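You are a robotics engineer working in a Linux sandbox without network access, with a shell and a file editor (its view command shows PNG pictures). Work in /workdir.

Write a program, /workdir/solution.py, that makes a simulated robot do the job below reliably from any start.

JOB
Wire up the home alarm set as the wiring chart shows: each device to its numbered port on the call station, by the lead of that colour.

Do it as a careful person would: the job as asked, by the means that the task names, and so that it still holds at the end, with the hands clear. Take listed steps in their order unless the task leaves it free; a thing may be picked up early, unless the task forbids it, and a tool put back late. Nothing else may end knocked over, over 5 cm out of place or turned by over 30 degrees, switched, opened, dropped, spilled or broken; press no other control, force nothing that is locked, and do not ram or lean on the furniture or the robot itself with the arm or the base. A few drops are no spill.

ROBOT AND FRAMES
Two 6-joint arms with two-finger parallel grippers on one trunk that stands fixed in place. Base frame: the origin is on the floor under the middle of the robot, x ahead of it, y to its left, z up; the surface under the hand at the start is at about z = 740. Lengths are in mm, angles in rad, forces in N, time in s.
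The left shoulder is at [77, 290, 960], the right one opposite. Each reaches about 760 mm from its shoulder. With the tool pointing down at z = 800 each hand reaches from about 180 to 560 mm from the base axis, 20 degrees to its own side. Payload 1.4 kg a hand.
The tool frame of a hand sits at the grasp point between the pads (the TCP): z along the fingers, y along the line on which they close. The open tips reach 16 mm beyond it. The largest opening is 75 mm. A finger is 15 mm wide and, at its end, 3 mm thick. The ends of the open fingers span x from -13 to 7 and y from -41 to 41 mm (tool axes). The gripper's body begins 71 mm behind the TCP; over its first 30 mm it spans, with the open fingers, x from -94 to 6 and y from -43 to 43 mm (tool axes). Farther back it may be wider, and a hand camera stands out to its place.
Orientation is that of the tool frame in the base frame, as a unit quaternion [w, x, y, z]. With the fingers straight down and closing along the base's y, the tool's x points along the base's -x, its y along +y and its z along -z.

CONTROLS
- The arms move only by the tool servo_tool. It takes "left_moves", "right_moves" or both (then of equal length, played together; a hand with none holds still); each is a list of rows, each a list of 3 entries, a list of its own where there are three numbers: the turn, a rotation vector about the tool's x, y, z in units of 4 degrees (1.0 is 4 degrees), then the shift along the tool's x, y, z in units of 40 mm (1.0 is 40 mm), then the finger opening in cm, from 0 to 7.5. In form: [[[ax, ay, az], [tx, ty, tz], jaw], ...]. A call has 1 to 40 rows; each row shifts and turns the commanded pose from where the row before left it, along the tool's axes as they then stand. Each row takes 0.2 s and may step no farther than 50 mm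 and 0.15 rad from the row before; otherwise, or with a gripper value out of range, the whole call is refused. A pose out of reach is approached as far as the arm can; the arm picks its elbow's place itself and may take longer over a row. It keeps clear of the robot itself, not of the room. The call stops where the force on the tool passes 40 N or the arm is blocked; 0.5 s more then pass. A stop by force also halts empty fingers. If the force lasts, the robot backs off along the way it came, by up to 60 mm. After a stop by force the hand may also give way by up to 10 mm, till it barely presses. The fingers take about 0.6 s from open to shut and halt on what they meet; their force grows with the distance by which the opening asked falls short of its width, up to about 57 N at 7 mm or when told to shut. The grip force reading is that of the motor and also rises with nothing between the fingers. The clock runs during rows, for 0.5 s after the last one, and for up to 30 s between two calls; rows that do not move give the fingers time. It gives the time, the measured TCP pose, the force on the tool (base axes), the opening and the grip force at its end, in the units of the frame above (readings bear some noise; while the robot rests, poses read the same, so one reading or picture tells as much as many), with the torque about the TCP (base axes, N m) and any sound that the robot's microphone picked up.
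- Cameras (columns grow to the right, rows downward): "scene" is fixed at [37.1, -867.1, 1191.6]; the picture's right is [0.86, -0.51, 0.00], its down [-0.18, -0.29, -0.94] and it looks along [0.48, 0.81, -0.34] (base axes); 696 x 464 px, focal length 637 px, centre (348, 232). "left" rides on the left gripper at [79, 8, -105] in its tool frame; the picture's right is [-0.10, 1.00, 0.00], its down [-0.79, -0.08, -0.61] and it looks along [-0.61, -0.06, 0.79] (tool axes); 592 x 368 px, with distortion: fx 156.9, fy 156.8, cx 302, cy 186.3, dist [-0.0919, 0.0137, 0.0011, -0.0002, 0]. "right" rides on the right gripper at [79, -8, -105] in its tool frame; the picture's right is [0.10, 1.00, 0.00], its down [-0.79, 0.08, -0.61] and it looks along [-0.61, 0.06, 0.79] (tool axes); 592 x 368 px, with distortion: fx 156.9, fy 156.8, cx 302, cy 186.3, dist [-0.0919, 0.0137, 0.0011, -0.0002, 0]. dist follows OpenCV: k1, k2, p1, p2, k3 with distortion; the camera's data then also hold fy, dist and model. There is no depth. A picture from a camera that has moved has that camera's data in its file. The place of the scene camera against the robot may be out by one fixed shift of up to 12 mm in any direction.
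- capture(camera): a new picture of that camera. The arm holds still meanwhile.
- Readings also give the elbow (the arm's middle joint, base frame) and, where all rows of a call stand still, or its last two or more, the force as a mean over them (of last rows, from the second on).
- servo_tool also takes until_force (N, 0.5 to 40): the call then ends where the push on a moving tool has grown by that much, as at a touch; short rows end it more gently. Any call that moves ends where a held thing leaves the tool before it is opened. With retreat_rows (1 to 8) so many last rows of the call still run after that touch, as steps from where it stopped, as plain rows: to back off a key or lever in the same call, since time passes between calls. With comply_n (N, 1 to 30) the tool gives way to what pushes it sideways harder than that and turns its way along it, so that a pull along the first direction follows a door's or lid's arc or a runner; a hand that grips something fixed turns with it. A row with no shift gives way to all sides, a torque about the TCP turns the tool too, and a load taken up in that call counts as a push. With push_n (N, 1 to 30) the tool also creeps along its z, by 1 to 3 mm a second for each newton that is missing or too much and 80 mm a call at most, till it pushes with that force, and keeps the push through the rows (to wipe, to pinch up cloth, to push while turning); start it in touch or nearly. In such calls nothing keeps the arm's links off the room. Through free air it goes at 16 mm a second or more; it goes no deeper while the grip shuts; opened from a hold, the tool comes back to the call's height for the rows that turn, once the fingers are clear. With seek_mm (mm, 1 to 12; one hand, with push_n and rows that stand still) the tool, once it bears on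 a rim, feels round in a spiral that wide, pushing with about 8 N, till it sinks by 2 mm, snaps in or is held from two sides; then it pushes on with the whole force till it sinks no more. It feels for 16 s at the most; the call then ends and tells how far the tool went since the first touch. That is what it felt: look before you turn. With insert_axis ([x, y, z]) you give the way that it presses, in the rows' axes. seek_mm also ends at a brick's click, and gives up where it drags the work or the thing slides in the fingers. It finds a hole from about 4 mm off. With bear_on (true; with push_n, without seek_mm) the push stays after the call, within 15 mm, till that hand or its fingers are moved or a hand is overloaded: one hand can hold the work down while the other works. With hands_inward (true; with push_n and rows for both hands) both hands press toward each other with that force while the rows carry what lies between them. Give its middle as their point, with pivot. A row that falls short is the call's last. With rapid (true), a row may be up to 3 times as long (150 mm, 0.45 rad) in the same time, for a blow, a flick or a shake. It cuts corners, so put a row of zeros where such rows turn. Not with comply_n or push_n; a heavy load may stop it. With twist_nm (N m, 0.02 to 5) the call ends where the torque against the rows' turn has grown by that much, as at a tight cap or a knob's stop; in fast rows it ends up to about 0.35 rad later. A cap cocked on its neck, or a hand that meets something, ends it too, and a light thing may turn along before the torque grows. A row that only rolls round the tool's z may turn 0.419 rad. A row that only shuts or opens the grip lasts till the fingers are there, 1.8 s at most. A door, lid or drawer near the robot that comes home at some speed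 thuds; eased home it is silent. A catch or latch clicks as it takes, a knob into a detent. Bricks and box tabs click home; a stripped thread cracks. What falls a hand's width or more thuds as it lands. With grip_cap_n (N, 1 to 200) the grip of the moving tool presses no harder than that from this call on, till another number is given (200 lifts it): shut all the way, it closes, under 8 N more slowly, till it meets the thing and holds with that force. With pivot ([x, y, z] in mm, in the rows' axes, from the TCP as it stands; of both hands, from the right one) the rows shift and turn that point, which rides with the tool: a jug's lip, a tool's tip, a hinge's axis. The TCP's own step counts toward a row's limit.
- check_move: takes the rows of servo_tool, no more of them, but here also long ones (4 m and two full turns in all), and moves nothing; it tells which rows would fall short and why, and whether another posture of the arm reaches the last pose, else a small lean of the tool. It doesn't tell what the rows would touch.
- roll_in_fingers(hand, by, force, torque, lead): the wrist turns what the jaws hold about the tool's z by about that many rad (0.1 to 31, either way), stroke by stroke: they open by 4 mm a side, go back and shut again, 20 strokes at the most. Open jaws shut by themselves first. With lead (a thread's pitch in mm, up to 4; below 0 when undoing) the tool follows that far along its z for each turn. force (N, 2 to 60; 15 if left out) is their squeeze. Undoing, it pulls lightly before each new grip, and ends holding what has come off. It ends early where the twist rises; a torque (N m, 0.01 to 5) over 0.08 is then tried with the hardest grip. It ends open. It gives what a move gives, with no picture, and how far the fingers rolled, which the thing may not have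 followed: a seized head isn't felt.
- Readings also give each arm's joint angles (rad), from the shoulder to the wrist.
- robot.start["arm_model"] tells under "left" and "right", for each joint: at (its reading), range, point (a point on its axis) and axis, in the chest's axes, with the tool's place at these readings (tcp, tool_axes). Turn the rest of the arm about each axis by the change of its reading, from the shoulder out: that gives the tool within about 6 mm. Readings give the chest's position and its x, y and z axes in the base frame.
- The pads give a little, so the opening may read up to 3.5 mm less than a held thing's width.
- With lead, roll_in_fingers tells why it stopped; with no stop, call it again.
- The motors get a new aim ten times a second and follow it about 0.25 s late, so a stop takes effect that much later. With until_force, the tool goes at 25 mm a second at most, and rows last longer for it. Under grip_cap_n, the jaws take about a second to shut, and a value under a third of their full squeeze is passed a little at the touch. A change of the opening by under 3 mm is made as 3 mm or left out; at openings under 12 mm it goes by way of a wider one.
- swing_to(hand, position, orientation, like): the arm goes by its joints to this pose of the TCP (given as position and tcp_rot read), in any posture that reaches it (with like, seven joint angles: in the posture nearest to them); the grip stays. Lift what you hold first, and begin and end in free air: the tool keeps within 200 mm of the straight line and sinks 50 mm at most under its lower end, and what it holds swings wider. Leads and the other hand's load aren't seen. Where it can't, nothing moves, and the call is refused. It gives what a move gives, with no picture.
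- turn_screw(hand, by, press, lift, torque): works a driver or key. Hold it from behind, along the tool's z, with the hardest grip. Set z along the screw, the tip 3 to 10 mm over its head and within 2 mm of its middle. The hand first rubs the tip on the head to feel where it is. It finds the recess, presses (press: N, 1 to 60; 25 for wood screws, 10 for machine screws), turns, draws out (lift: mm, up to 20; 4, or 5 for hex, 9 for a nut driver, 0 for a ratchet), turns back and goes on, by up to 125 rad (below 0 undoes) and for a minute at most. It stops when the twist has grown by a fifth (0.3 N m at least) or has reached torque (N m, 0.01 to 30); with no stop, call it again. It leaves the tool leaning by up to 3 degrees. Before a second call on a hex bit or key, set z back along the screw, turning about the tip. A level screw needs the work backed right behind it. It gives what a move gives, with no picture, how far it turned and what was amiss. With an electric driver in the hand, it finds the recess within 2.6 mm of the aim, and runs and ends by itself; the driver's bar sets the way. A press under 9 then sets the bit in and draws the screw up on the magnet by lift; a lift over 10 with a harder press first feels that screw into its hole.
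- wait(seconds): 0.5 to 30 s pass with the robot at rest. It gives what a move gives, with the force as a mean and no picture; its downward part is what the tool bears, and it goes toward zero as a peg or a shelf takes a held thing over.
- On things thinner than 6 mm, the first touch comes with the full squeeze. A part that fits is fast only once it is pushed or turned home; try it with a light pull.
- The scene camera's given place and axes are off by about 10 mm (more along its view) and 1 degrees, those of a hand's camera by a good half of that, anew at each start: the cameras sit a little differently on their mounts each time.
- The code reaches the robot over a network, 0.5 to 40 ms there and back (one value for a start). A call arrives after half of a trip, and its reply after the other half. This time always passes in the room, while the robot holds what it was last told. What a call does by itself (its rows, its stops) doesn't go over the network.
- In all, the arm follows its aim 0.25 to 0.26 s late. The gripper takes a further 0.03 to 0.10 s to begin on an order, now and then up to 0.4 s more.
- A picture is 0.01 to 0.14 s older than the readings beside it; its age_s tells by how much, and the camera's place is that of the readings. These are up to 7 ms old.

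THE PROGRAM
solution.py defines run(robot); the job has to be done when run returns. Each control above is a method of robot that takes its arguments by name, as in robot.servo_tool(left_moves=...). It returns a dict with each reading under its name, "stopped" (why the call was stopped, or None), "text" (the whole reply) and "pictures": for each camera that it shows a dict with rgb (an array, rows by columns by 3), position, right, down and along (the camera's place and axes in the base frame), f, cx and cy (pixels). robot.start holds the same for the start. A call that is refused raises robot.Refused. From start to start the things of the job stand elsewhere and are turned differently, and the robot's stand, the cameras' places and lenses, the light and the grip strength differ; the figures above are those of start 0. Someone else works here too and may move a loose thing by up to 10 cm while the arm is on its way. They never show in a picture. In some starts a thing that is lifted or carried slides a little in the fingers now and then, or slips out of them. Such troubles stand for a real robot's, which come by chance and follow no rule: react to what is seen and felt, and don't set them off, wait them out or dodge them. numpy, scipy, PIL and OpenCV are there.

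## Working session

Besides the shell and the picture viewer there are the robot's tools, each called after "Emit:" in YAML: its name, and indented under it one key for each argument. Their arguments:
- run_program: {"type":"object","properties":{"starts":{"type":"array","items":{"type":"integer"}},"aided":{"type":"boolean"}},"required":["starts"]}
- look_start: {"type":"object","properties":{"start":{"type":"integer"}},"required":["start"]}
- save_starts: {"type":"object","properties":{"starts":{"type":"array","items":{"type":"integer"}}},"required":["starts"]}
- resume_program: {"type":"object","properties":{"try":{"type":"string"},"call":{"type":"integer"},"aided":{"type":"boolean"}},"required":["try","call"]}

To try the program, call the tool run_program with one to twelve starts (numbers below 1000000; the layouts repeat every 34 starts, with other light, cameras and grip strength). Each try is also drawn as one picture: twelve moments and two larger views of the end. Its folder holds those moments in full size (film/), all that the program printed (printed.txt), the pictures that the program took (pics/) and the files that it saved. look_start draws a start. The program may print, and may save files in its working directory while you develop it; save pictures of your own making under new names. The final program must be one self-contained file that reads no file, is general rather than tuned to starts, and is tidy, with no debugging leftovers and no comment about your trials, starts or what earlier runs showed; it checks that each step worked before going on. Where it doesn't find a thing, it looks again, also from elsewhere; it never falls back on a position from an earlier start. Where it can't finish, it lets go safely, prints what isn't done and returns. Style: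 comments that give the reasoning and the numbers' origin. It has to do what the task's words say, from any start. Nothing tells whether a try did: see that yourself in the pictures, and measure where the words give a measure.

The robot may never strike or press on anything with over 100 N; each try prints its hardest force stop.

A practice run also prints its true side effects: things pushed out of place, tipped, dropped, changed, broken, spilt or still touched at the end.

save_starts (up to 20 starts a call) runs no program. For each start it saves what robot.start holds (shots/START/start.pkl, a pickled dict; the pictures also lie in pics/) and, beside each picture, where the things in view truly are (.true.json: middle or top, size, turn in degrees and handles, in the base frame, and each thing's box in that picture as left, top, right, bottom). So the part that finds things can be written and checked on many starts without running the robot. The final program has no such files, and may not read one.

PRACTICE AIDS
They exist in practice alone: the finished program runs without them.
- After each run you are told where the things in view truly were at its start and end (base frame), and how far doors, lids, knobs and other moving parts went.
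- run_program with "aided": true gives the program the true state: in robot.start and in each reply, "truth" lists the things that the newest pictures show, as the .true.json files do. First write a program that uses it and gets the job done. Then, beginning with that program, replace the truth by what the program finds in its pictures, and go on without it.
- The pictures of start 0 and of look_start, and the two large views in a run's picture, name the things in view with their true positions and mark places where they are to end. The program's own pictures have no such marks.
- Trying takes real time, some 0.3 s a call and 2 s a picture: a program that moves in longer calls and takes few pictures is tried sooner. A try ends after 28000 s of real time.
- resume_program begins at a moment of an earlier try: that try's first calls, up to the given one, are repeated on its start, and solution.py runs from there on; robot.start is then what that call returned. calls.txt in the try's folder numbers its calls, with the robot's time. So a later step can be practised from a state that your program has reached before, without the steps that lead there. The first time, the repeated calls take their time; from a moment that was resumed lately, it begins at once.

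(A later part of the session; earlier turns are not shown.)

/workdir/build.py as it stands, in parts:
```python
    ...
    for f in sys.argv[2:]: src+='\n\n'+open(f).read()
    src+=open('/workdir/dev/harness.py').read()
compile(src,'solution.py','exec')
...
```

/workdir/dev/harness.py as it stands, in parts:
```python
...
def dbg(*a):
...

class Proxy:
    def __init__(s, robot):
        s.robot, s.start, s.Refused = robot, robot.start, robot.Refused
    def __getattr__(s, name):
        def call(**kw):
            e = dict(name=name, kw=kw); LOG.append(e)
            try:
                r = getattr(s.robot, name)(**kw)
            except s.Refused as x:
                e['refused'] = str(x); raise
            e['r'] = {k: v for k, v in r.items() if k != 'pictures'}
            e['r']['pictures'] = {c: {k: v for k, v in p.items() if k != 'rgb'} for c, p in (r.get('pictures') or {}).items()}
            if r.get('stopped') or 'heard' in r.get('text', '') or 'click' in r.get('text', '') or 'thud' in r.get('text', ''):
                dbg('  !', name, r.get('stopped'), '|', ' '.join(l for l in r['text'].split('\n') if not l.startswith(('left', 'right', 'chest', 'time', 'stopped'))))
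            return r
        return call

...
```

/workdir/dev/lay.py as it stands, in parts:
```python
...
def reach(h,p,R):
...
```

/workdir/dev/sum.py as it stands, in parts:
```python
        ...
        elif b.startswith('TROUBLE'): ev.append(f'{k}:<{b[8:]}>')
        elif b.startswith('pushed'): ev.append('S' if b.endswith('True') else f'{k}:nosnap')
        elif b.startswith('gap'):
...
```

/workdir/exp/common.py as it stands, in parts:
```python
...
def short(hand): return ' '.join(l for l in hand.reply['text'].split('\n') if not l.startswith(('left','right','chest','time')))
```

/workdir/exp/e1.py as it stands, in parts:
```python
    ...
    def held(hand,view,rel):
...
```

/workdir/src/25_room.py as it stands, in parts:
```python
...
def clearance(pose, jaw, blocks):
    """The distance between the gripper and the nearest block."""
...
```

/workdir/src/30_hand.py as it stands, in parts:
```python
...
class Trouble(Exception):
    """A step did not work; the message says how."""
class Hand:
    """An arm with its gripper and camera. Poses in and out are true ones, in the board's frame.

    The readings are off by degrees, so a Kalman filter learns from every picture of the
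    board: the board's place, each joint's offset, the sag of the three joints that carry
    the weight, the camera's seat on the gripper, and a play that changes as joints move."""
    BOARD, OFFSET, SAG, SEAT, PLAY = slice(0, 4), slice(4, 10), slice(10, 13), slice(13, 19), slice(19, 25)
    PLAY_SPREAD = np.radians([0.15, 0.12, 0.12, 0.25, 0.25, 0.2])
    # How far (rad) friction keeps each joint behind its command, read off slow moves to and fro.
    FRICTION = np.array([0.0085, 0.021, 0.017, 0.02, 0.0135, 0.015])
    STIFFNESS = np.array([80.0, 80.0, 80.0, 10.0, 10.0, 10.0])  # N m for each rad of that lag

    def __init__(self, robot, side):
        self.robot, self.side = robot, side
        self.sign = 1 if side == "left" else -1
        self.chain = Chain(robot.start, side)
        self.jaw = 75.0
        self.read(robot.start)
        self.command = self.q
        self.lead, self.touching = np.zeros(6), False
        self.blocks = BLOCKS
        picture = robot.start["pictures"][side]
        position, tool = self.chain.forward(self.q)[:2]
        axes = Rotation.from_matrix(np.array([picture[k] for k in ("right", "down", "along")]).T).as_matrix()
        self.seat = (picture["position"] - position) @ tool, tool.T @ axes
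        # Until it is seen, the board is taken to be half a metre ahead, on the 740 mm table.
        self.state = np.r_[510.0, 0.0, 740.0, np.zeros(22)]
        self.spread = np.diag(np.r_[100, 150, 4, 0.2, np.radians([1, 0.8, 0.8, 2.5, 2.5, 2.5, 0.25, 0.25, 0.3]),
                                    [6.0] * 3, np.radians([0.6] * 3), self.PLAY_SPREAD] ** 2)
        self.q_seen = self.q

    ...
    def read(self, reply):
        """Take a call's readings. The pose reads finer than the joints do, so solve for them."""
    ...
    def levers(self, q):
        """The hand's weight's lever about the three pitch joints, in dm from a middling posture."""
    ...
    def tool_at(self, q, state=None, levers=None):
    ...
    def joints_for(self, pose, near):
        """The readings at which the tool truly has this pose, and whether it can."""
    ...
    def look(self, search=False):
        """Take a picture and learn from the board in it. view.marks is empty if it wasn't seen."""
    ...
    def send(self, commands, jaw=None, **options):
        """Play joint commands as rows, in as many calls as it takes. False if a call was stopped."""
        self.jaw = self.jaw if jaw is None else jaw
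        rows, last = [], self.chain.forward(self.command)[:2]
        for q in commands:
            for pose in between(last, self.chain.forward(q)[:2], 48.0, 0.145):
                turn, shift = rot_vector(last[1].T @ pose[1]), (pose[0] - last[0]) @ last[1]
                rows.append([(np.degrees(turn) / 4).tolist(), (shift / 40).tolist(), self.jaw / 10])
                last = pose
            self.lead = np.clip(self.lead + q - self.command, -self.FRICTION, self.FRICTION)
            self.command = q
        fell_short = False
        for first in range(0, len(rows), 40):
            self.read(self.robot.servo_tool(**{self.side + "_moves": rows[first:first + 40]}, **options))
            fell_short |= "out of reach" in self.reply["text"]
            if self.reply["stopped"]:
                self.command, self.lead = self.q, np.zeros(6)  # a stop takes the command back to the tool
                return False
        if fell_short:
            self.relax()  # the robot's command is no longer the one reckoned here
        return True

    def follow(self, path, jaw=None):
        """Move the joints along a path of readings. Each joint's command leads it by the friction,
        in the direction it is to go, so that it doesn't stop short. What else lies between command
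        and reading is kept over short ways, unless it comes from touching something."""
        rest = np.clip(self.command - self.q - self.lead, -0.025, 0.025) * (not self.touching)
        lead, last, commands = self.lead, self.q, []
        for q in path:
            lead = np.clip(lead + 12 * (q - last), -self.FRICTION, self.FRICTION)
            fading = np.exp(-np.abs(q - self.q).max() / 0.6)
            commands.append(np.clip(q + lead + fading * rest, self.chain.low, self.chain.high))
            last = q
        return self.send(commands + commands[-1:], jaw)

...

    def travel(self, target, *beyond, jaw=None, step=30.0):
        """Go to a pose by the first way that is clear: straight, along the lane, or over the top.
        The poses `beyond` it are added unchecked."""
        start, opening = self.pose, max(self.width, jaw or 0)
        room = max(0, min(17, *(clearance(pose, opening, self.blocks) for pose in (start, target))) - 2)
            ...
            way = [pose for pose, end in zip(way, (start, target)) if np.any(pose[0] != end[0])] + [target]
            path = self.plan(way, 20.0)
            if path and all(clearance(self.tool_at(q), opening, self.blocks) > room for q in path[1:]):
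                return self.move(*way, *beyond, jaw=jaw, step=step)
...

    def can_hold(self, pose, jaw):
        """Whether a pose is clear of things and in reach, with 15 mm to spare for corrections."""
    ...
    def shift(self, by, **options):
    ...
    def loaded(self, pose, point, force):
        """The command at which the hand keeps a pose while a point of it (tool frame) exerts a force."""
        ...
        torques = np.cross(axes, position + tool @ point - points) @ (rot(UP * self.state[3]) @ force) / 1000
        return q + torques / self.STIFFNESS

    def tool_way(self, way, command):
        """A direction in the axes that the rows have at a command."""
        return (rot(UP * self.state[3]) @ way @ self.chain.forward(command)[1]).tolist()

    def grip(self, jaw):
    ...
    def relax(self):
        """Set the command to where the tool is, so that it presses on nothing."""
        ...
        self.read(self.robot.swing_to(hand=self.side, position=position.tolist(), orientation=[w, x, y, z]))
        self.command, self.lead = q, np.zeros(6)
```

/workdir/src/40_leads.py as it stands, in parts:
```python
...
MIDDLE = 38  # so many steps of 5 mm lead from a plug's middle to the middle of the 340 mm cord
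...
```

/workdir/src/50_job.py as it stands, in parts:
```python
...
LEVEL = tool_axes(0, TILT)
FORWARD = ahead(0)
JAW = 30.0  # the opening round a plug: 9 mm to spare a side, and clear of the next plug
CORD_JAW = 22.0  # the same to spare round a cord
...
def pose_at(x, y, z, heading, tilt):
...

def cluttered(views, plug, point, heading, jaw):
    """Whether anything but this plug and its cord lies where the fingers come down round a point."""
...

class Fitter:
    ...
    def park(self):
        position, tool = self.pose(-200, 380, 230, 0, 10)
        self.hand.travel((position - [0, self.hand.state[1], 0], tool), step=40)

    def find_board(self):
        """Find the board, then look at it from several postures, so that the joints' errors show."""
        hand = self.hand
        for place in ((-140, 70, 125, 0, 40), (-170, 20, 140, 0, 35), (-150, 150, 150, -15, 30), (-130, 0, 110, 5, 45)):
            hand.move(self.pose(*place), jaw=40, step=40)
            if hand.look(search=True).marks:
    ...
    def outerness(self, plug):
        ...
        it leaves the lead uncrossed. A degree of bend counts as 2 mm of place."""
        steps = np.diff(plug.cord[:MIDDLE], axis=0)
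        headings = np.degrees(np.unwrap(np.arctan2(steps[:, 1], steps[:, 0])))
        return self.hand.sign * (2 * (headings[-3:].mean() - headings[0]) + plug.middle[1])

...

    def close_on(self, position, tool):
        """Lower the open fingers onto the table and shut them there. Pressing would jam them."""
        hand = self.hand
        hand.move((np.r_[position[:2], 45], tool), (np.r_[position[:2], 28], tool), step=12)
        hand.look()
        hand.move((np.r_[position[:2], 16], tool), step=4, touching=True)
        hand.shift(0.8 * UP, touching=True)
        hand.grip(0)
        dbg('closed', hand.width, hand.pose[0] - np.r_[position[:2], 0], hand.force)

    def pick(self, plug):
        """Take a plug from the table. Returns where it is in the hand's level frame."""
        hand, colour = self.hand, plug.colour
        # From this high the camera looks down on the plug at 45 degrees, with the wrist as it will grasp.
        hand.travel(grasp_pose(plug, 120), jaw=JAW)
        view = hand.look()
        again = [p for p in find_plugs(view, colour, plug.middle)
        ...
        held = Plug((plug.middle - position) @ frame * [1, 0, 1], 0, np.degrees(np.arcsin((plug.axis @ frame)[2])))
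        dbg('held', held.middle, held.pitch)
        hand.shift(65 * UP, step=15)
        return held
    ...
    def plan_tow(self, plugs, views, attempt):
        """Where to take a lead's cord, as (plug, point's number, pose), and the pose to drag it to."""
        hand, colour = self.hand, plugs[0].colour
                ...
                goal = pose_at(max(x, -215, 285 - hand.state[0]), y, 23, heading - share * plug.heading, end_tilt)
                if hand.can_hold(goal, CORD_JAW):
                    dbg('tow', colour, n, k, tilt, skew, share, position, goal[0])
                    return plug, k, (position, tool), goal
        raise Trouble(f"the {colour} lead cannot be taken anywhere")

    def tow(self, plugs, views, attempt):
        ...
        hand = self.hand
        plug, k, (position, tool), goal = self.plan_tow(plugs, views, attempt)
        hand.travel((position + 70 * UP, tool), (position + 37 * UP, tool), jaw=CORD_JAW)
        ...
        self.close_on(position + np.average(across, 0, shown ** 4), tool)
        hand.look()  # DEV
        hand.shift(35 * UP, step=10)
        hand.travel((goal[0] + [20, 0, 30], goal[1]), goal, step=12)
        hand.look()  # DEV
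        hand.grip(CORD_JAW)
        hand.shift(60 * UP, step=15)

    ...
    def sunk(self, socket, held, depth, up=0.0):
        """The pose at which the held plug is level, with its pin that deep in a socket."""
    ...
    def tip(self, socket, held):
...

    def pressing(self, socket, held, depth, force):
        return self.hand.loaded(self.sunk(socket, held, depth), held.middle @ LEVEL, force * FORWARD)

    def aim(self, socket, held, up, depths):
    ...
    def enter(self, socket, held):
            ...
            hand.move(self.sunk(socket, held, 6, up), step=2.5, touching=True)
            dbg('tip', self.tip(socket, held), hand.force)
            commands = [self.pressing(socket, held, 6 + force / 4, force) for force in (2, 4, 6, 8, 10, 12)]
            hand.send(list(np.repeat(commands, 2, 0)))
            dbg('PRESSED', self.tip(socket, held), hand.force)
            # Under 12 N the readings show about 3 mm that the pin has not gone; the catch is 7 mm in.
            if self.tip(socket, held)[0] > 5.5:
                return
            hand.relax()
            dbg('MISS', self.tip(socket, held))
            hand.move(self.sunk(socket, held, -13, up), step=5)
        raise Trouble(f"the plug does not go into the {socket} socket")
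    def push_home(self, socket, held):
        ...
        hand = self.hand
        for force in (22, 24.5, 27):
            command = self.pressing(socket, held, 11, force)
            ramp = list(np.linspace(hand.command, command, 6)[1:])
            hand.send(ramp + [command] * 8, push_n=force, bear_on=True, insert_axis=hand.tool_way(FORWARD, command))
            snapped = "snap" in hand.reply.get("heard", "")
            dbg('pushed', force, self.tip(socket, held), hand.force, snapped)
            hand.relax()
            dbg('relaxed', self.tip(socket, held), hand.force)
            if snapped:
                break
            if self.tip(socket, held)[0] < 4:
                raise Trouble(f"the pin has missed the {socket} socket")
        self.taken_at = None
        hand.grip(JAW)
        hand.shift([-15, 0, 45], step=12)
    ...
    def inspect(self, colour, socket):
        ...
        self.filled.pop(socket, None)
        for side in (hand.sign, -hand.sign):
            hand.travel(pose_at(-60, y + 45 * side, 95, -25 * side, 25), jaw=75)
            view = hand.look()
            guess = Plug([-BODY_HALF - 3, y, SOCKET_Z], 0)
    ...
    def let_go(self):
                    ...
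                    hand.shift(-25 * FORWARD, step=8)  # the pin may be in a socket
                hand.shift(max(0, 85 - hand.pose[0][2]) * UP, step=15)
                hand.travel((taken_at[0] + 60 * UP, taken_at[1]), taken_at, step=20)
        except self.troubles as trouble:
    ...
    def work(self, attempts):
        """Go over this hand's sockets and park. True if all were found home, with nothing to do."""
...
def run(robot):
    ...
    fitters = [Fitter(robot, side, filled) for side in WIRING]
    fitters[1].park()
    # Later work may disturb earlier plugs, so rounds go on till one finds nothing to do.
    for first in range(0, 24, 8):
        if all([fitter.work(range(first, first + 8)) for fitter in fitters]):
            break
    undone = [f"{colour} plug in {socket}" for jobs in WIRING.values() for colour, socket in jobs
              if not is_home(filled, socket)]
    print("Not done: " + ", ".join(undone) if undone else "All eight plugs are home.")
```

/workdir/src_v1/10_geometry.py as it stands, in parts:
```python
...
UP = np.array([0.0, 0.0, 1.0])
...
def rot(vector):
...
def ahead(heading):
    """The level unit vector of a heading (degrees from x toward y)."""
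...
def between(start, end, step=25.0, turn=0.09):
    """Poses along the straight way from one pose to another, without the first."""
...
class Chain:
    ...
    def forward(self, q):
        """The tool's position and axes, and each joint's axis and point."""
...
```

View /workdir/view/m.png

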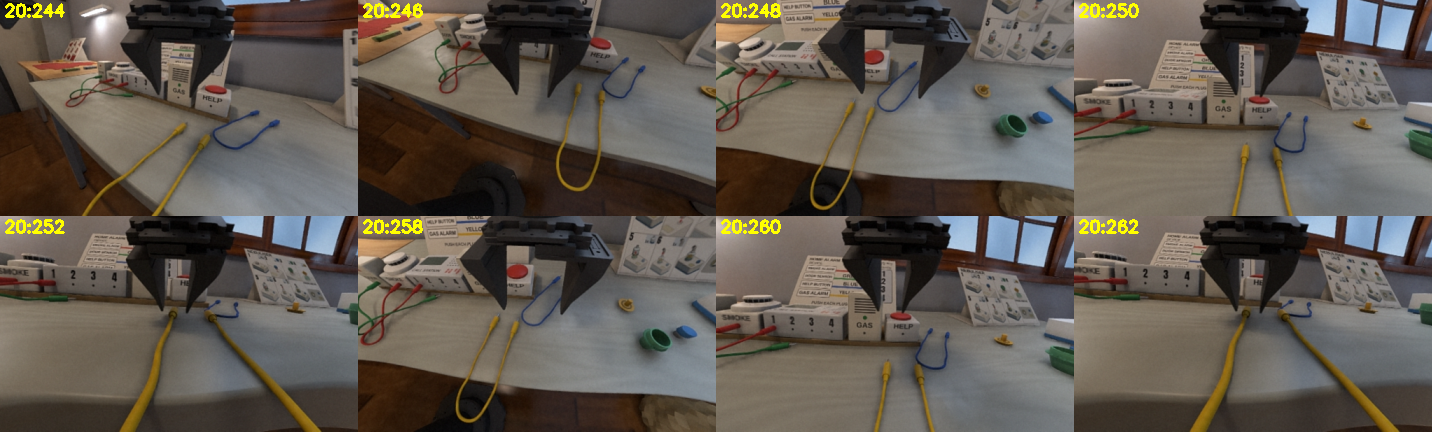

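```bash
cd /workdir && cp -r src src_v2 && python - <<'EOF'
import re
p='src/30_hand.py';s=open(p).read()
def sub(a,b):
    global s
    assert s.count(a)==1,(s.count(a),a)
    s=s.replace(a,b)
sub('''    # How far (rad) friction keeps each joint behind its command, read off slow moves to and fro.
    FRICTION = np.array([0.0085, 0.021, 0.017, 0.02, 0.0135, 0.015])
''','''    # How far (rad) friction keeps each joint behind its command, and how that grows with the
    # weight's lever (per dm) in the three pitch joints; both are fitted to moves to and fro.
    FRICTION = np.array([0.007, 0.021, 0.016, 0.018, 0.014, 0.014])
    LOADING = np.array([0.0065, 0.0017, 0.0058])
''')
sub('''        self.command = self.q
        self.lead, self.touching = np.zeros(6), False
''','''        self.command, self.bias = self.q, np.zeros(6)
''')
sub('''            self.lead = np.clip(self.lead + q - self.command, -self.FRICTION, self.FRICTION)
''','')
sub('''self.command, self.lead = self.q, np.zeros(6)  # a stop''','''self.command = self.q  # a stop''')
sub('''        self.command, self.lead = q, np.zeros(6)''','''        self.command = q''')
i=s.index('    def follow(');j=s.index('    def travel(')
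s=s[:i]+'''    def follow(self, path, jaw=None, touching=False):
        """Move the joints along a path of readings. Each joint's command leads it by the friction,
        in the direction it is to go, so that it doesn't stop short. Where it still misses its aim
        in free air, part of the miss is kept as a bias for later moves."""
        friction = self.FRICTION + np.r_[0, self.LOADING * self.levers(path[-1]), 0, 0]
        lead, commands = np.zeros(6), []
        for last, q in zip([self.q, *path], path):
            lead = np.clip(lead + 8 * (q - last), -friction, friction)
            commands.append(np.clip(q + lead + self.bias, self.chain.low, self.chain.high))
        arrived = self.send(commands + commands[-1:], jaw)
        if arrived and not touching:
            miss = np.clip(path[-1] - self.q, -0.015, 0.015) * (np.abs(lead) == friction)
            self.bias = 0.97 * self.bias + 0.4 * miss
        return arrived

    def plan(self, poses, step):
        """Readings along straight lines through poses, and whether they all are in reach."""
        path, in_reach = [self.q], True
        for last, target in zip([self.pose, *poses], poses):
            for pose in between(last, target, step):
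                q, reached = self.joints_for(pose, path[-1])
                path.append(q)
            in_reach &= reached
        return path[1:], in_reach

    def move(self, *poses, jaw=None, step=25.0, touching=False):
        """Go through poses by straight lines. `touching`: it may be held up by something."""
        path, in_reach = self.plan(poses, step)
        if not in_reach:
            raise Trouble(f"the {self.side} hand cannot reach {np.round(poses[-1][0])}")
        arrived = self.follow(path, jaw, touching)
        if not touching and (not arrived or np.linalg.norm(self.pose[0] - poses[-1][0]) > 30):
            raise Trouble(f"the {self.side} hand did not get to its place")

    def rise(self, z):
        """Go straight up to a height, as nearly as the joints allow."""
        position, tool = self.pose
        self.follow(self.plan([(np.r_[position[:2], max(z, position[2])], tool)], 15.0)[0])

'''+s[j:]
sub('''            path = self.plan(way, 20.0)
            if path and all(clearance(self.tool_at(q), opening, self.blocks) > room for q in path[1:]):''','''            path, in_reach = self.plan(way, 20.0)
            if in_reach and all(clearance(self.tool_at(q), opening, self.blocks) > room for q in path):''')
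sub('''        return q + torques / self.STIFFNESS

    def tool_way(self, way, command):
        """A direction in the axes that the rows have at a command."""
        return (rot(UP * self.state[3]) @ way @ self.chain.forward(command)[1]).tolist()
''','''        return np.clip(q + self.bias + torques / self.STIFFNESS, self.chain.low, self.chain.high)
''')
open(p,'w').write(s)

p='src/50_job.py';s=open(p).read()
sub('''FORWARD = ahead(0)
''','''FORWARD, LEFT = ahead(0), ahead(90)
''')
sub('''def cluttered(''','''def bend(plug):
    """By how many degrees a plug's cord turns to the left on its way to the lead's middle."""
    steps = np.diff(plug.cord[:MIDDLE], axis=0)
    headings = np.degrees(np.unwrap(np.arctan2(steps[:, 1], steps[:, 0])))
    return headings[-3:].mean() - headings[0]


def cluttered(''')
sub('''        steps = np.diff(plug.cord[:MIDDLE], axis=0)
        headings = np.degrees(np.unwrap(np.arctan2(steps[:, 1], steps[:, 0])))
        return self.hand.sign * (2 * (headings[-3:].mean() - headings[0]) + plug.middle[1])''','''        return self.hand.sign * (2 * bend(plug) + plug.middle[1])''')
sub('''        position, tool = self.pose(-200, 380, 230, 0, 10)
        self.hand.travel((position - [0, self.hand.state[1], 0], tool), step=40)
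''','''        position, tool = self.pose(-200, 380, 230, 0, 10)
        try:
            self.hand.travel((position - [0, self.hand.state[1], 0], tool), step=40)
        except self.troubles as trouble:
            print(f"{trouble}; it only rises")
            dbg('TROUBLE', trouble)
            self.hand.rise(position[2])
''')
i=s.index('    def close_on(');j=s.index('    def pick(')
s=s[:i]+'''    def close_on(self, position, tool):
        """Lower the open fingers onto the table, which they meet with the TCP 17 mm over it, and shut
        them there. A short move may end 2 to 4 mm off, so it is repeated till it ends well."""
        hand = self.hand
        high, near, down = ((np.r_[position[:2], z], tool) for z in (45, 28, 14.5))
        for _ in range(3):
            hand.move(high, near, step=12)
            hand.look()
            hand.move(down, step=4, touching=True)
            miss = hand.pose[0] - down[0]
            dbg('down', miss, hand.force)
            if np.linalg.norm(miss[:2]) < 4.5 and miss[2] < 5.5:
                return hand.grip(0)
        raise Trouble(f"the {hand.side} hand's fingers do not get down to the table")

'''+s[j:]
sub('''        dbg('held', held.middle, held.pitch)
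        hand.shift(65 * UP, step=15)''','''        dbg('held', held.middle, held.pitch, hand.width)
        hand.rise(82)''')
sub('''        """Where to take a lead's cord, as (plug, point's number, pose), and the pose to drag it to."""''',
'''        """Where to take a lead's cord, as plug, point's number and pose, and the poses to drag it by."""''')
sub('''                if hand.can_hold(goal, CORD_JAW):
                    dbg('tow', colour, n, k, tilt, skew, share, position, goal[0])
                    return plug, k, (position, tool), goal
''','''                # The plugs of a loose lead trail close together; a last step aside parts them.
                aside = 0 if tied else 50 * np.sign(bend(plug))
                way = [(goal[0] + [20, 0, 30], goal[1]), (goal[0] + aside * LEFT, goal[1])]
                taut = tied and np.hypot(goal[0][0], y - tied[0]) > 0.75 * 5 * (2 * MIDDLE - k)
                if not taut and all(hand.can_hold(pose, CORD_JAW) for pose in way):
                    dbg('tow', colour, n, k, tilt, skew, share, position, goal[0], aside)
                    return plug, k, (position, tool), way
''')
sub('''plug, k, (position, tool), goal = self.plan_tow''','''plug, k, (position, tool), way = self.plan_tow''')
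sub('''        hand.look()  # DEV
        hand.shift(35 * UP, step=10)
        hand.travel((goal[0] + [20, 0, 30], goal[1]), goal, step=12)
        hand.look()  # DEV
        hand.grip(CORD_JAW)
        hand.shift(60 * UP, step=15)''','''        dbg('cord width', hand.width)
        hand.rise(52)
        hand.travel(*way, step=12)
        hand.look()  # DEV
        hand.grip(CORD_JAW)
        hand.rise(85)''')
sub('''    def pressing(self, socket, held, depth, force):
        return self.hand.loaded(self.sunk(socket, held, depth), held.middle @ LEVEL, force * FORWARD)
''','''    def push(self, socket, held, force, rows):
        """Push a plug with a force, and ease off again; tells whether it snapped in. The soft joints
        are wound up by what the force will bend them. A few newtons across the pin jam it, and
        friction hides them, so the force is swept to and fro: sideways, and along the fingers,
        which costs the wrist nothing."""
        pose = self.sunk(socket, held, 10)
        ramp = [share * FORWARD for share in (0.05, 0.25, 0.5, 0.75)]
        swept = [FORWARD + (0.08 + 0.23 * np.sin(2 * angle)) * pose[1][:, 2] + 0.13 * np.sin(3 * angle) * LEFT
                 for angle in np.linspace(0, 2 * np.pi, rows)]
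        self.hand.send([self.hand.loaded(pose, held.middle @ LEVEL, force * way)
                        for way in ramp[1:] + swept + ramp[::-1]])
        dbg('pushed', force, self.tip(socket, held), self.hand.force, "snap" in self.hand.reply.get("heard", ""))
        return "snap" in self.hand.reply.get("heard", "")

    def caught(self, socket, held):
        """Whether the pin is in its hole: then it doesn't follow a step aside, which pulls with 1.5 N."""
        before = self.tip(socket, held)
        position, tool = self.hand.pose
        self.hand.move((position + 14 * self.hand.sign * LEFT, tool), step=4, touching=True)
        dbg('caught', before, self.tip(socket, held) - before)
        return abs(self.tip(socket, held)[1] - before[1]) < 6
''')
sub('''            dbg('tip', self.tip(socket, held), hand.force)
            commands = [self.pressing(socket, held, 6 + force / 4, force) for force in (2, 4, 6, 8, 10, 12)]
            hand.send(list(np.repeat(commands, 2, 0)))
            dbg('PRESSED', self.tip(socket, held), hand.force)
            # Under 12 N the readings show about 3 mm that the pin has not gone; the catch is 7 mm in.
            if self.tip(socket, held)[0] > 5.5:
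                return
            hand.relax()
            dbg('MISS', self.tip(socket, held))
''','''            dbg('tip', self.tip(socket, held), hand.force)
            self.push(socket, held, 9, 13)
            if self.caught(socket, held):
                return
            dbg('MISS', self.tip(socket, held))
''')
sub('''        for force in (22, 24.5, 27):
            command = self.pressing(socket, held, 11, force)
            ramp = list(np.linspace(hand.command, command, 6)[1:])
            hand.send(ramp + [command] * 8, push_n=force, bear_on=True, insert_axis=hand.tool_way(FORWARD, command))
            snapped = "snap" in hand.reply.get("heard", "")
            dbg('pushed', force, self.tip(socket, held), hand.force, snapped)
            hand.relax()
            dbg('relaxed', self.tip(socket, held), hand.force)
            if snapped:
                break
            if self.tip(socket, held)[0] < 4:
                raise Trouble(f"the pin has missed the {socket} socket")
        self.taken_at = None
''','''        for force in (23, 24, 25, 26):
            if self.push(socket, held, force, 29):
                break
            if not self.caught(socket, held):
                raise Trouble(f"the pin has missed the {socket} socket")
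        self.taken_at = None
        hand.relax()
''')
sub('''        for side in (hand.sign, -hand.sign):
            hand.travel(pose_at(-60, y + 45 * side, 95, -25 * side, 25), jaw=75)
''','''        for aside, heading, tilt in ((45, -25, 25), (10, -5, 10)):
            hand.travel(self.pose(-60, hand.sign * y + aside, 95, heading, tilt), jaw=75)
''')
sub('''                hand.shift(max(0, 85 - hand.pose[0][2]) * UP, step=15)
                hand.travel''','''                hand.rise(85)
                hand.travel''')
sub('''        hand.shift(max(0, 85 - hand.pose[0][2]) * UP, step=15)
''','''        hand.rise(85)
''')
sub('''    fitters[1].park()
    # Later work may disturb earlier plugs, so rounds go on till one finds nothing to do.
    for first in range(0, 24, 8):
        if all([fitter.work(range(first, first + 8)) for fitter in fitters]):
            break
''','''    try:
        fitters[1].park()
        # Later work may disturb earlier plugs, so rounds go on till one finds nothing to do.
        for first in range(0, 24, 8):
            if all([fitter.work(range(first, first + 8)) for fitter in fitters]):
                break
    except robot.Refused as refusal:
        print(f"The robot will not move on: {refusal}")
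''')
open(p,'w').write(s)

p='dev/harness.py';s=open(p).read()
s=s.replace("class Proxy:","import builtins\nSAID=set()\ndef print(*a,**k):\n    if k or a not in SAID: builtins.print(*a,**k)\n    if not k: SAID.add(a)\nclass Proxy:")
open(p,'w').write(s)
p='dev/sum.py';s=open(p).read()
s=s.replace("elif b.startswith('pushed'): ev.append('S' if b.endswith('True') else f'{k}:nosnap')","elif b.startswith('pushed') and not b.startswith('pushed 9'): ev.append('S' if b.endswith('True') else f'{k}:no')\n        elif b.startswith('down'): Dn.append([float(x) for x in b.split('[')[1].split(']')[0].split()])").replace("C=[];","C=[];Dn=[];")
s+="if Dn: Dn=np.array(Dn);print('down mean',Dn.mean(0).round(1),'sd',Dn.std(0).round(1),'bad',np.sum((np.hypot(Dn[:,0],Dn[:,1])>4.5)|(Dn[:,2]>5.5)),'of',len(Dn))\n"
open(p,'w').write(s)
EOF
python build.py dev
```

```text
1173 lines
```

Emit:
run_program:
  starts: [4,20,19,8]
  aided: true

```text
start 4: the program ran to its end; ended at 782 s after 484 calls; force stops 0; side effects: none; picture: runs/022_start4/film.png
truly, at the start (base frame, mm): green lead middle [573.0, 373.0, 745.0]; green plug middle [666.0, 407.0, 746.0], turned -70.0 degrees; green plug middle [684.0, 358.0, 746.0], turned -70.0 degrees; red lead middle [513.0, 378.0, 743.0]; red plug middle [616.0, 344.0, 746.0], turned -122.0 degrees; red plug middle [589.0, 300.0, 746.0], turned -122.0 degrees; yellow lead middle [273.0, -361.0, 741.0]; yellow plug middle [375.0, -323.0, 746.0], turned -83.0 degrees; yellow plug middle [381.0, -375.0, 746.0], turned -83.0 degrees; blue lead middle [558.0, -307.0, 743.0]; blue plug middle [669.0, -324.0, 746.0], turned -126.0 degrees; blue plug middle [639.0, -366.0, 746.0], turned -126.0 degrees; chestnut bar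 middle [495.0, 680.0, 748.0], turned -2.0 degrees
truly, at the end (base frame, mm): green lead middle [391.0, 131.0, 766.0]; green plug middle [463.0, 22.0, 774.0], turned -90.0 degrees; green plug middle [463.0, 238.0, 774.0], turned -90.0 degrees; red lead middle [367.0, 109.0, 758.0]; red plug middle [463.0, 66.0, 774.0], turned -90.0 degrees; red plug middle [463.0, 150.0, 774.0], turned -90.0 degrees; yellow lead middle [366.0, -98.0, 758.0]; yellow plug middle [463.0, -138.0, 774.0], turned -90.0 degrees; yellow plug middle [463.0, -66.0, 774.0], turned -90.0 degrees; blue lead middle [387.0, -121.0, 765.0]; blue plug middle [463.0, -225.0, 774.0], turned -91.0 degrees; blue plug middle [463.0, -22.0, 774.0], turned -89.0 degrees; medicine cup middle [370.0, -540.0, 760.0], turned -90.0 degrees; mist baffle middle [475.0, -530.0, 754.0], turned -90.0 degrees; air filter middle [395.0, -640.0, 754.0], turned -90.0 degrees; chestnut bar middle [495.0, 680.0, 748.0], turned -2.0 degrees
the left hand's fingers do not get down to the table; trying again
All eight plugs are home.

start 20: the program ran to its end; ended at 654 s after 375 calls; force stops 0; side effects: none; picture: runs/022_start20/film.png
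truly, at the start (base frame, mm): green lead middle [588.0, 270.0, 743.0]; green plug middle [693.0, 247.0, 746.0], turned -113.0 degrees; green plug middle [672.0, 199.0, 746.0], turned -113.0 degrees; red lead middle [433.0, 207.0, 743.0]; red plug middle [531.0, 254.0, 746.0], turned -78.0 degrees; yellow lead middle [288.0, -293.0, 742.0]; yellow plug middle [397.0, -285.0, 746.0], turned -99.0 degrees; yellow plug middle [388.0, -336.0, 746.0], turned -99.0 degrees; blue lead middle [461.0, -397.0, 743.0]; blue plug middle [563.0, -439.0, 746.0], turned -128.0 degrees; blue plug middle [530.0, -479.0, 746.0], turned -128.0 degrees; chestnut bar middle [495.0, 580.0, 748.0], turned -2.0 degrees; balm box middle [620.0, 580.0, 749.0], turned 2.0 degrees
truly, at the end (base frame, mm): green lead middle [386.0, 29.0, 766.0]; green plug middle [463.0, -78.0, 774.0], turned -90.0 degrees; green plug middle [463.0, 138.0, 774.0], turned -90.0 degrees; red lead middle [367.0, 8.0, 759.0]; red plug middle [463.0, -34.0, 774.0], turned -90.0 degrees; red plug middle [463.0, 50.0, 774.0], turned -90.0 degrees; yellow lead middle [366.0, -200.0, 759.0]; yellow plug middle [463.0, -238.0, 774.0], turned -90.0 degrees; yellow plug middle [463.0, -166.0, 774.0], turned -89.0 degrees; blue lead middle [385.0, -224.0, 766.0]; blue plug middle [463.0, -325.0, 774.0], turned -90.0 degrees; blue plug middle [463.0, -122.0, 774.0], turned -90.0 degrees; medicine cup middle [370.0, -640.0, 760.0], turned -90.0 degrees; chestnut bar middle [495.0, 580.0, 748.0], turned -2.0 degrees; mist baffle middle [475.0, -630.0, 754.0], turned -90.0 degrees; air filter middle [395.0, -740.0, 754.0], turned -90.0 degrees
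the left hand has no clear way to [107. 407.  88.]; trying again
All eight plugs are home.

start 19: the program ran to its end; ended at 1292 s after 886 calls; force stops 0; side effects: none; picture: runs/022_start19/film.png
truly, at the start (base frame, mm): green lead middle [581.0, 283.0, 743.0]; green plug middle [656.0, 309.0, 746.0], turned -51.0 degrees; green plug middle [689.0, 269.0, 746.0], turned -51.0 degrees; red lead middle [320.0, 243.0, 743.0]; red plug middle [426.0, 272.0, 746.0], turned -89.0 degrees; red plug middle [427.0, 220.0, 746.0], turned -89.0 degrees; yellow lead middle [271.0, -250.0, 741.0]; yellow plug middle [377.0, -273.0, 746.0], turned -115.0 degrees; yellow plug middle [355.0, -320.0, 746.0], turned -115.0 degrees; blue lead middle [611.0, -366.0, 743.0]; chestnut bar middle [495.0, 680.0, 748.0], turned -2.0 degrees; wiring chart middle [728.0, -114.0, 873.0], turned -82.0 degrees
truly, at the end (base frame, mm): green lead middle [390.0, 269.0, 752.0]; green plug middle [462.0, 238.0, 774.0], turned -91.0 degrees; green plug middle [475.0, 307.0, 746.0], turned -8.0 degrees; red lead middle [367.0, 109.0, 759.0]; red plug middle [463.0, 66.0, 774.0], turned -91.0 degrees; red plug middle [463.0, 150.0, 774.0], turned -90.0 degrees; yellow lead middle [366.0, -100.0, 759.0]; yellow plug middle [463.0, -138.0, 774.0], turned -90.0 degrees; yellow plug middle [463.0, -66.0, 774.0], turned -89.0 degrees; blue lead middle [421.0, -188.0, 752.0]; blue plug middle [476.0, -292.0, 746.0], turned -164.0 degrees; blue plug middle [462.0, -225.0, 774.0], turned -90.0 degrees; medicine cup middle [370.0, -540.0, 760.0], turned -90.0 degrees; mist baffle middle [475.0, -530.0, 754.0], turned -90.0 degrees; air filter middle [395.0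, -640.0, 754.0], turned -90.0 degrees; chestnut bar middle [495.0, 680.0, 748.0], turned -2.0 degrees
the left hand has no clear way to [-168.  323.   53.]; trying again
the left hand did not get to its place; trying again
the green lead cannot be taken anywhere; trying again
the right hand has no clear way to [  93. -370.   88.]; trying again
the right hand has no clear way to [  86. -365.   88.]; trying again
the right hand has no clear way to [  94. -371.   88.]; trying again
the blue lead cannot be taken anywhere; trying again
the right hand did not get to its place; trying again
Not done: green plug in port 2, blue plug in port 3

start 8: the program ran to its end; ended at 670 s after 390 calls; force stops 0; side effects: none; picture: runs/022_start8/film.png
truly, at the start (base frame, mm): green lead middle [599.0, 405.0, 747.0]; green plug middle [666.0, 488.0, 746.0], turned -52.0 degrees; green plug middle [698.0, 447.0, 746.0], turned -52.0 degrees; red lead middle [457.0, 420.0, 743.0]; yellow lead middle [518.0, -281.0, 743.0]; yellow plug middle [624.0, -259.0, 746.0], turned -92.0 degrees; yellow plug middle [623.0, -311.0, 746.0], turned -92.0 degrees; blue lead middle [526.0, -392.0, 743.0]; blue plug middle [631.0, -363.0, 746.0], turned -89.0 degrees; blue plug middle [632.0, -415.0, 746.0], turned -89.0 degrees; medicine cup middle [370.0, -490.0, 760.0], turned -90.0 degrees; air filter middle [395.0, -590.0, 754.0], turned -90.0 degrees; mist baffle middle [475.0, -480.0, 754.0], turned -90.0 degrees; chestnut bar middle [495.0, 730.0, 748.0], turned -2.0 degrees
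truly, at the end (base frame, mm): green lead middle [384.0, 181.0, 768.0]; green plug middle [463.0, 73.0, 774.0], turned -92.0 degrees; green plug middle [461.0, 288.0, 774.0], turned -90.0 degrees; red lead middle [367.0, 161.0, 760.0]; red plug middle [463.0, 116.0, 774.0], turned -91.0 degrees; red plug middle [463.0, 200.0, 774.0], turned -90.0 degrees; yellow lead middle [367.0, -50.0, 761.0]; yellow plug middle [463.0, -88.0, 774.0], turned -90.0 degrees; yellow plug middle [463.0, -16.0, 774.0], turned -90.0 degrees; blue lead middle [384.0, -74.0, 766.0]; blue plug middle [463.0, -175.0, 774.0], turned -90.0 degrees; blue plug middle [463.0, 28.0, 774.0], turned -90.0 degrees; medicine cup middle [370.0, -490.0, 760.0], turned -90.0 degrees; mist baffle middle [475.0, -480.0, 754.0], turned -90.0 degrees; air filter middle [395.0, -590.0, 754.0], turned -90.0 degrees
All eight plugs are home.
```

```bash
cd /workdir; python dev/sum.py 22 | cut -c1-1100; grep -h caught runs/022_*/dbg.txt | cut -c1-70 | awk '{printf "%s | ", $0; if (NR%3==0) print ""}' | sed 's/caught//g; s/  */ /g'; echo; grep -h "^.[0-9]*. gap" runs/022_start8/dbg.txt | cut -c1-60
```

```text
4: 13:tow r 27:tow r 63:no 66:no 69:no 72:no S 109:tow g 122:tow g 136:<the left hand's fingers do not get down to the table> 143:tow g 180:no 183:no 186:no 189:no S 256:no 259:no 262:no 265:no S 300:tow b 314:tow b 330:tow b 366:no 369:no 371:stop(blocked) 371:no 373:stop(blocked) 373:no 406:MISS S 431:gap2.1/0.79 433:gap4.5/0.91 439:no 442:no 445:no 448:no 461:gap2.5/1.01 479:gap2.3/1.0 (484 calls)
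8: 19:tow r 54:no 57:no 59:stop(blocked) 59:no 61:stop(blocked) 61:no 90:no 93:no 96:no 99:no 109:tow g 142:stop(blocked) 142:no 144:stop(blocked) 144:no 146:stop(blocked) 146:no 148:stop(blocked) 148:no 154:gap6.9/0.85 159:stop(blocked) 159:no 161:stop(blocked) 161:no 163:stop(blocked) 163:no 165:stop(blocked) 165:no 171:gap2.6/0.87 194:no 197:no 200:no 203:no 220:tow y S S 294:tow b 329:no 332:no 335:no 338:no S 378:gap2.6/0.85 (390 calls)
19: 38:no 41:no 44:no 47:no S 84:tow g 91:<the left hand has no clear way to [-168.  323.   53.]> 98:tow g 136:no 139:no 141:stop(blocked) 141:no 143:stop(blocked) 143:no 149:gap6.1/0.9 155:no 158:no 160:stop(blocked) 160:no 162:stop(blocked) 162:no 170:tow g 178:<the left hand did not get to its place> 183:<the green lead cannot be taken anywhere> 190:<the green lead cannot be taken anywhere> 263:no 266:no 269:no 272:no 301:no 304:no 307:no 310:no 320:tow b 320:<the right hand has no clear way to [  93. -370.   88.]> 327:tow b 327:<the right hand has no clear way to [  86. -365.   88.]> 334:tow b 334:<the right hand has no clear way to [  94. -371.   88.]> 341:tow b 341:<the right hand has no clear way to [  94. -371.   88.]> 371:no 374:no 376:stop(blocked) 376:no 378:stop(blocked) 378:no 386:<the blue lead cannot be taken anywhere> 391:<the blue lead cannot be taken anywhere> 405:tow b 413:<the right hand did not get to its place> (886 calls)
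20: 13:tow r S S 83:tow g 83:<the left hand has no clear way to [107. 407.  88.]> 90:tow g 126:no 129:no 132:no 135:no S 202:no 205:no 208:no 211:no 217:gap5.1/1.0 223:no 226:no 229:no 232:no 261:no 264:no 267:no 270:no 280:tow b 316:no 319:no 321:stop(blocked) 321:no 323:stop(blocked) 323:no S (375 calls)
ctl mean [-0.4 -0.1 -0.1] sd [1.1 1.1 1.1] max [3.6 3.3 3.6]
down mean [-0.2 -0.2  3.5] sd [1.1 1.1 2.8] bad 3 of 51
[36] [ 7.1 1.5 -0.1] [0.1 1.2 0.5] | [39] [13.3 0.8 1.4] [0.3 2.1 0.5] | [42] [13.4 0.8 1.9] [ 0.5 2.4 -0.1] | 
[45] [12.8 0. 2.3] [0.8 3.3 0.4] | [48] [13. 0.2 2.4] [0.7 2.9 0.3] | [74] [5.1 0.4 0.3] [0.3 1.1 0.3] | 
[134] [6. 1.6 0.2] [-1.8 1.4 -0. ] | [137] [10.8 0.6 2.7] [-0.1 2.5 0. ] | [140] [11.1 -0.2 2.8] [-0.2 3.1 0.5] | 
[142] [11.9 2.4 3.8] [-0.7 0.9 -0.6] | [144] [12.2 2.6 4.2] [-1.1 1. -0.9] | [156] [12.3 0.6 3.1] [-0.1 1.2 0.2] | 
[159] [13.8 -2. 4. ] [0.3 3.4 0. ] | [161] [15. -1.1 5.5] [-0.7 2.7 -1.1] | [163] [15. 0.1 5.5] [-0.8 1.8 -0.7] | 
[261] [ 6.8 -0.1 -0.1] [ 0.1 -1.1 0.3] | [264] [12.8 1.1 1.1] [ 0.1 -2.1 0.4] | [267] [12.7 1. 1.6] [ 0.3 -2. 0.2] | 
[270] [12.3 1.4 1.7] [ 0.8 -2.2 0.3] | [273] [12.4 1.7 2.1] [ 0.6 -2.5 -0.1] | [299] [ 6.9 0.4 -0.5] [ 0. -1. -0.1] | 
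[302] [13. 1.5 1.1] [ 1.1 -2. 0.2] | [305] [12.3 2.7 1.3] [ 1.7 -3.1 0.2] | [308] [12.6 2.5 1.3] [ 1.2 -3. 0.2] | 
[311] [12.8 2.1 1.4] [ 1.1 -2.4 0.2] | [369] [ 4.4 0.9 -0.6] [-0.2 -1.1 0.4] | [372] [10.4 2.5 2. ] [ 0.2 -2.7 0.2] | 
[375] [10.5 2.7 2. ] [ 0.3 -2.8 0.2] | [377] [11.7 1. 3.8] [-1.3 -1.2 -0.8] | [379] [12.3 1. 4.5] [-1.8 -1.3 -1.4] | 
[46] [ 7.3 -0.2 0.2] [0.1 0.7 1.1] | [73] [ 8.3 -0.1 1.2] [0.5 0.4 0.9] | [124] [7.3 0.8 0.4] [0. 0.6 0.5] | 
[127] [12.8 -1.1 1.6] [0.7 2.2 0.6] | [130] [12.4 -1.7 1.9] [0.8 2.5 0.5] | [133] [13.2 0. 1.9] [0.1 1.3 0.4] | 
[136] [12.7 -1.6 2.1] [0.5 2.7 0.4] | [164] [10.6 1.8 -0.3] [1.1 1.4 0.9] | [200] [ 8.1 -0. 0.2] [ 0.2 -1.4 0.5] | 
[203] [10.8 1.3 2. ] [ 0. -2.7 0.2] | [206] [11.2 0.3 1.8] [-0.1 -1.8 0.2] | [209] [11.7 -0.5 1.9] [-0.4 -1. 0.3] | 
[212] [11.5 1.9 1.9] [ 0.1 -3.2 0.2] | [224] [14.2 1.1 3.4] [ 0.2 -3.1 -0. ] | [227] [14.5 0.5 3.6] [-0.1 -2.4 0. ] | 
[230] [14.7 0.8 3.9] [-0.3 -2.7 0.1] | [233] [14.4 1.4 4.2] [ 0.2 -3.2 0.3] | [259] [ 6.5 -0.4 -0.4] [-0.3 -0.5 0.8] | 
[262] [11.8 2. 1.1] [ 0.8 -2.9 0.3] | [265] [11.9 1.2 0.9] [ 0.4 -2.3 0.5] | [268] [12.2 0.7 1.6] [ 0.5 -1.5 0.6] | 
[271] [11.8 2. 1.8] [ 0.8 -2.8 0.3] | [314] [ 5.9 1.3 -0.8] [-0.7 -3.3 -0.3] | [317] [12.1 2.1 1.5] [-1.1 -3.6 -0.9] | 
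[320] [12. 1.6 0.9] [-0.7 -3.3 -0.7] | [322] [13. 2.2 2. ] [-1.5 -3.6 -1.6] | [324] [12.6 2.5 1.8] [-1.1 -3.7 -1.4] | 
[350] [ 4.4 -0. 0.1] [-0.2 -0.7 0.6] | [61] [ 5.3 0.6 -0. ] [0.1 0.9 0.8] | [64] [10.8 -0.9 0.7] [0.4 2.4 0.3] | 
[67] [10.5 -1.8 1.5] [0.6 2.8 0.5] | [70] [10.9 -0.7 1.7] [0.6 2. 0.5] | [73] [10.9 -0.7 1.7] [0.7 2. 0.5] | 
[99] [ 6.6 -0.2 0.2] [-0.1 0.8 0.6] | [178] [ 8.3 -0.3 1. ] [ 0.2 1.7 -0. ] | [181] [14.6 -0. 2.3] [0.2 1.2 0.3] | 
[184] [14.4 -2. 2.4] [0.4 2.9 0.4] | [187] [14.9 -0.2 2.8] [-0.5 1.4 0.2] | [190] [14.9 -0.5 3.1] [-0.1 1.4 0.3] | 
[218] [ 7.5 -0.5 -0.6] [0.6 1.2 0.6] | [254] [ 5.5 -0.2 -0.4] [-0.2 -0.9 0.2] | [257] [11.3 0.2 1. ] [-0.2 -0.9 0. ] | 
[260] [11.3 0.4 0.9] [ 0.3 -1.3 0.5] | [263] [11.5 -0.2 1.1] [-0.1 -0.6 0.3] | [266] [10.4 2.2 1.4] [ 1.1 -3. 0. ] | 
[292] [8.3 0.1 0.8] [ 0.1 -1.1 0.2] | [364] [ 6.1 0.7 -0.1] [-0.2 -1.1 0.2] | [367] [9.2 2.8 1.6] [ 0.1 -2.9 0.2] | 
[370] [11.9 1.3 2.3] [-0.1 -1.6 -0.2] | [372] [12.9 0.8 3.2] [-0.8 -1.1 -0.6] | [374] [13.4 1. 4.2] [-1.2 -1.2 -1.2] | 
[406] [ 2.5 1.2 -1.9] [ -0.9 -13. -2.2] | [420] [ 8.6 -0.3 1.2] [ 0.7 -0.8 0.2] | [440] [10.8 -0.3 2.7] [0.3 2.5 0.3] | 
[443] [10.8 -1.5 2.4] [0.7 3.1 0.3] | [446] [11.2 -0.9 2.4] [0.2 2.7 0.2] | [449] [11.2 -1.8 2.3] [0.1 3.2 0.5] | 
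[52] [ 3.7 0.5 -0.3] [-0.5 1. 0. ] | [55] [ 9. -0.5 1.2] [-0.4 1.8 0. ] | [58] [ 9.1 -1.2 1.4] [-0. 2.2 0.1] | 
[60] [10.5 0.1 3.3] [-1.3 1.3 -1.6] | [62] [10.2 0.6 2.8] [-0.9 0.7 -1. ] | [88] [ 5.1 -0.1 0.1] [-0.2 0.9 -0. ] | 
[91] [10.3 -1.9 1.2] [ 0.5 2.8 -0.2] | [94] [10.2 -1.7 1.8] [ 0.7 2.6 -0.1] | [97] [10.3 -1.6 2.3] [0.6 2.7 0.1] | 
[100] [10.3 -1.8 2.6] [0.7 2.6 0.1] | [141] [ 6.1 -1.3 -0.1] [-0.6 2.2 -0. ] | [143] [8.3 0.2 1.7] [-1.3 0.9 -0.7] | 
[145] [9.3 0.5 3.1] [-2.3 0.4 -1.7] | [147] [ 8. -0.5 2.6] [-1. 1.4 -0.9] | [149] [ 7.9 -1.1 2.6] [-1.3 1.6 -0.9] | 
[160] [12.6 -0.2 4.8] [-1.3 1.8 -0.8] | [162] [12.9 1.1 5.6] [-1.4 0.5 -1.3] | [164] [12.7 0.6 5.3] [-1.2 0.7 -0.8] | 
[166] [13.9 0.1 6.9] [-2.5 0.7 -2.5] | [192] [ 5.2 0.4 -0.8] [-0.1 0.7 0. ] | [195] [10.5 -1.1 0.2] [0.7 2. 0. ] | 
[198] [10.1 -1.6 0.2] [ 1.1 2.7 -0.2] | [201] [10.5 -1.5 0.3] [ 0.7 2.6 -0.2] | [204] [10.4 -1.7 0.4] [0.9 2.7 0.1] | 
[257] [ 6.6 -0.9 -0.6] [ 0.3 -1.3 0.7] | [284] [7.8 0.2 0.8] [ 0. -0.9 1.2] | [327] [7.4 0.1 0.7] [-0.1 -1.2 0.3] | 
[330] [12.9 1.5 2.6] [ 0.6 -2.3 0.3] | [333] [13. 1.2 3.2] [ 0.5 -2.1 0.3] | [336] [13.3 0.9 3.4] [ 0.3 -1.8 0. ] | 
[339] [13.1 1.5 3.3] [ 0.2 -2.3 0.3] | [365] [8.6 0.1 0.7] [ 0.2 -0.6 0.7] | 
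[67] gap smoke [-0.6  1.6 -1.3] 0.79 6
[105] gap port 1 [ 0.5  0.9 -0.7] 0.92 9
[154] gap door [-6.9  1.4 -1.2] 0.85 5
[171] gap door [-2.6  0.6 -0.5] 0.87 5
[209] gap port 2 [ 1.5  1.2 -1. ] 0.63 9
[263] gap gas [ 0.4 -0.3 -0.2] 0.96 7
[290] gap port 4 [-0.8 -0.7 -0.5] 0.99 4
[344] gap help [-1.2  0.4  0.4] 0.99 3
[371] gap port 3 [ 0.2 -0.6 -0.5] 1.0 4
[374] gap smoke [-0.1  0.2 -0.2] 0.96 4
[376] gap port 1 [ 0.1  0.  -0. ] 0.95 5
[378] gap door [-2.6  0.6 -0.5] 0.85 5
[380] gap port 2 [ 3.9  0.6 -0.5] 0.71 7
[383] gap gas [-1.  0.  0.] 0.95 5
[385] gap port 4 [-1.9  0.   0. ] 1.0 3
[387] gap help [-1.5 -0.6 -0.5] 0.98 4
[389] gap port 3 [ 0.7 -0.2 -0.1] 1.01 5
```

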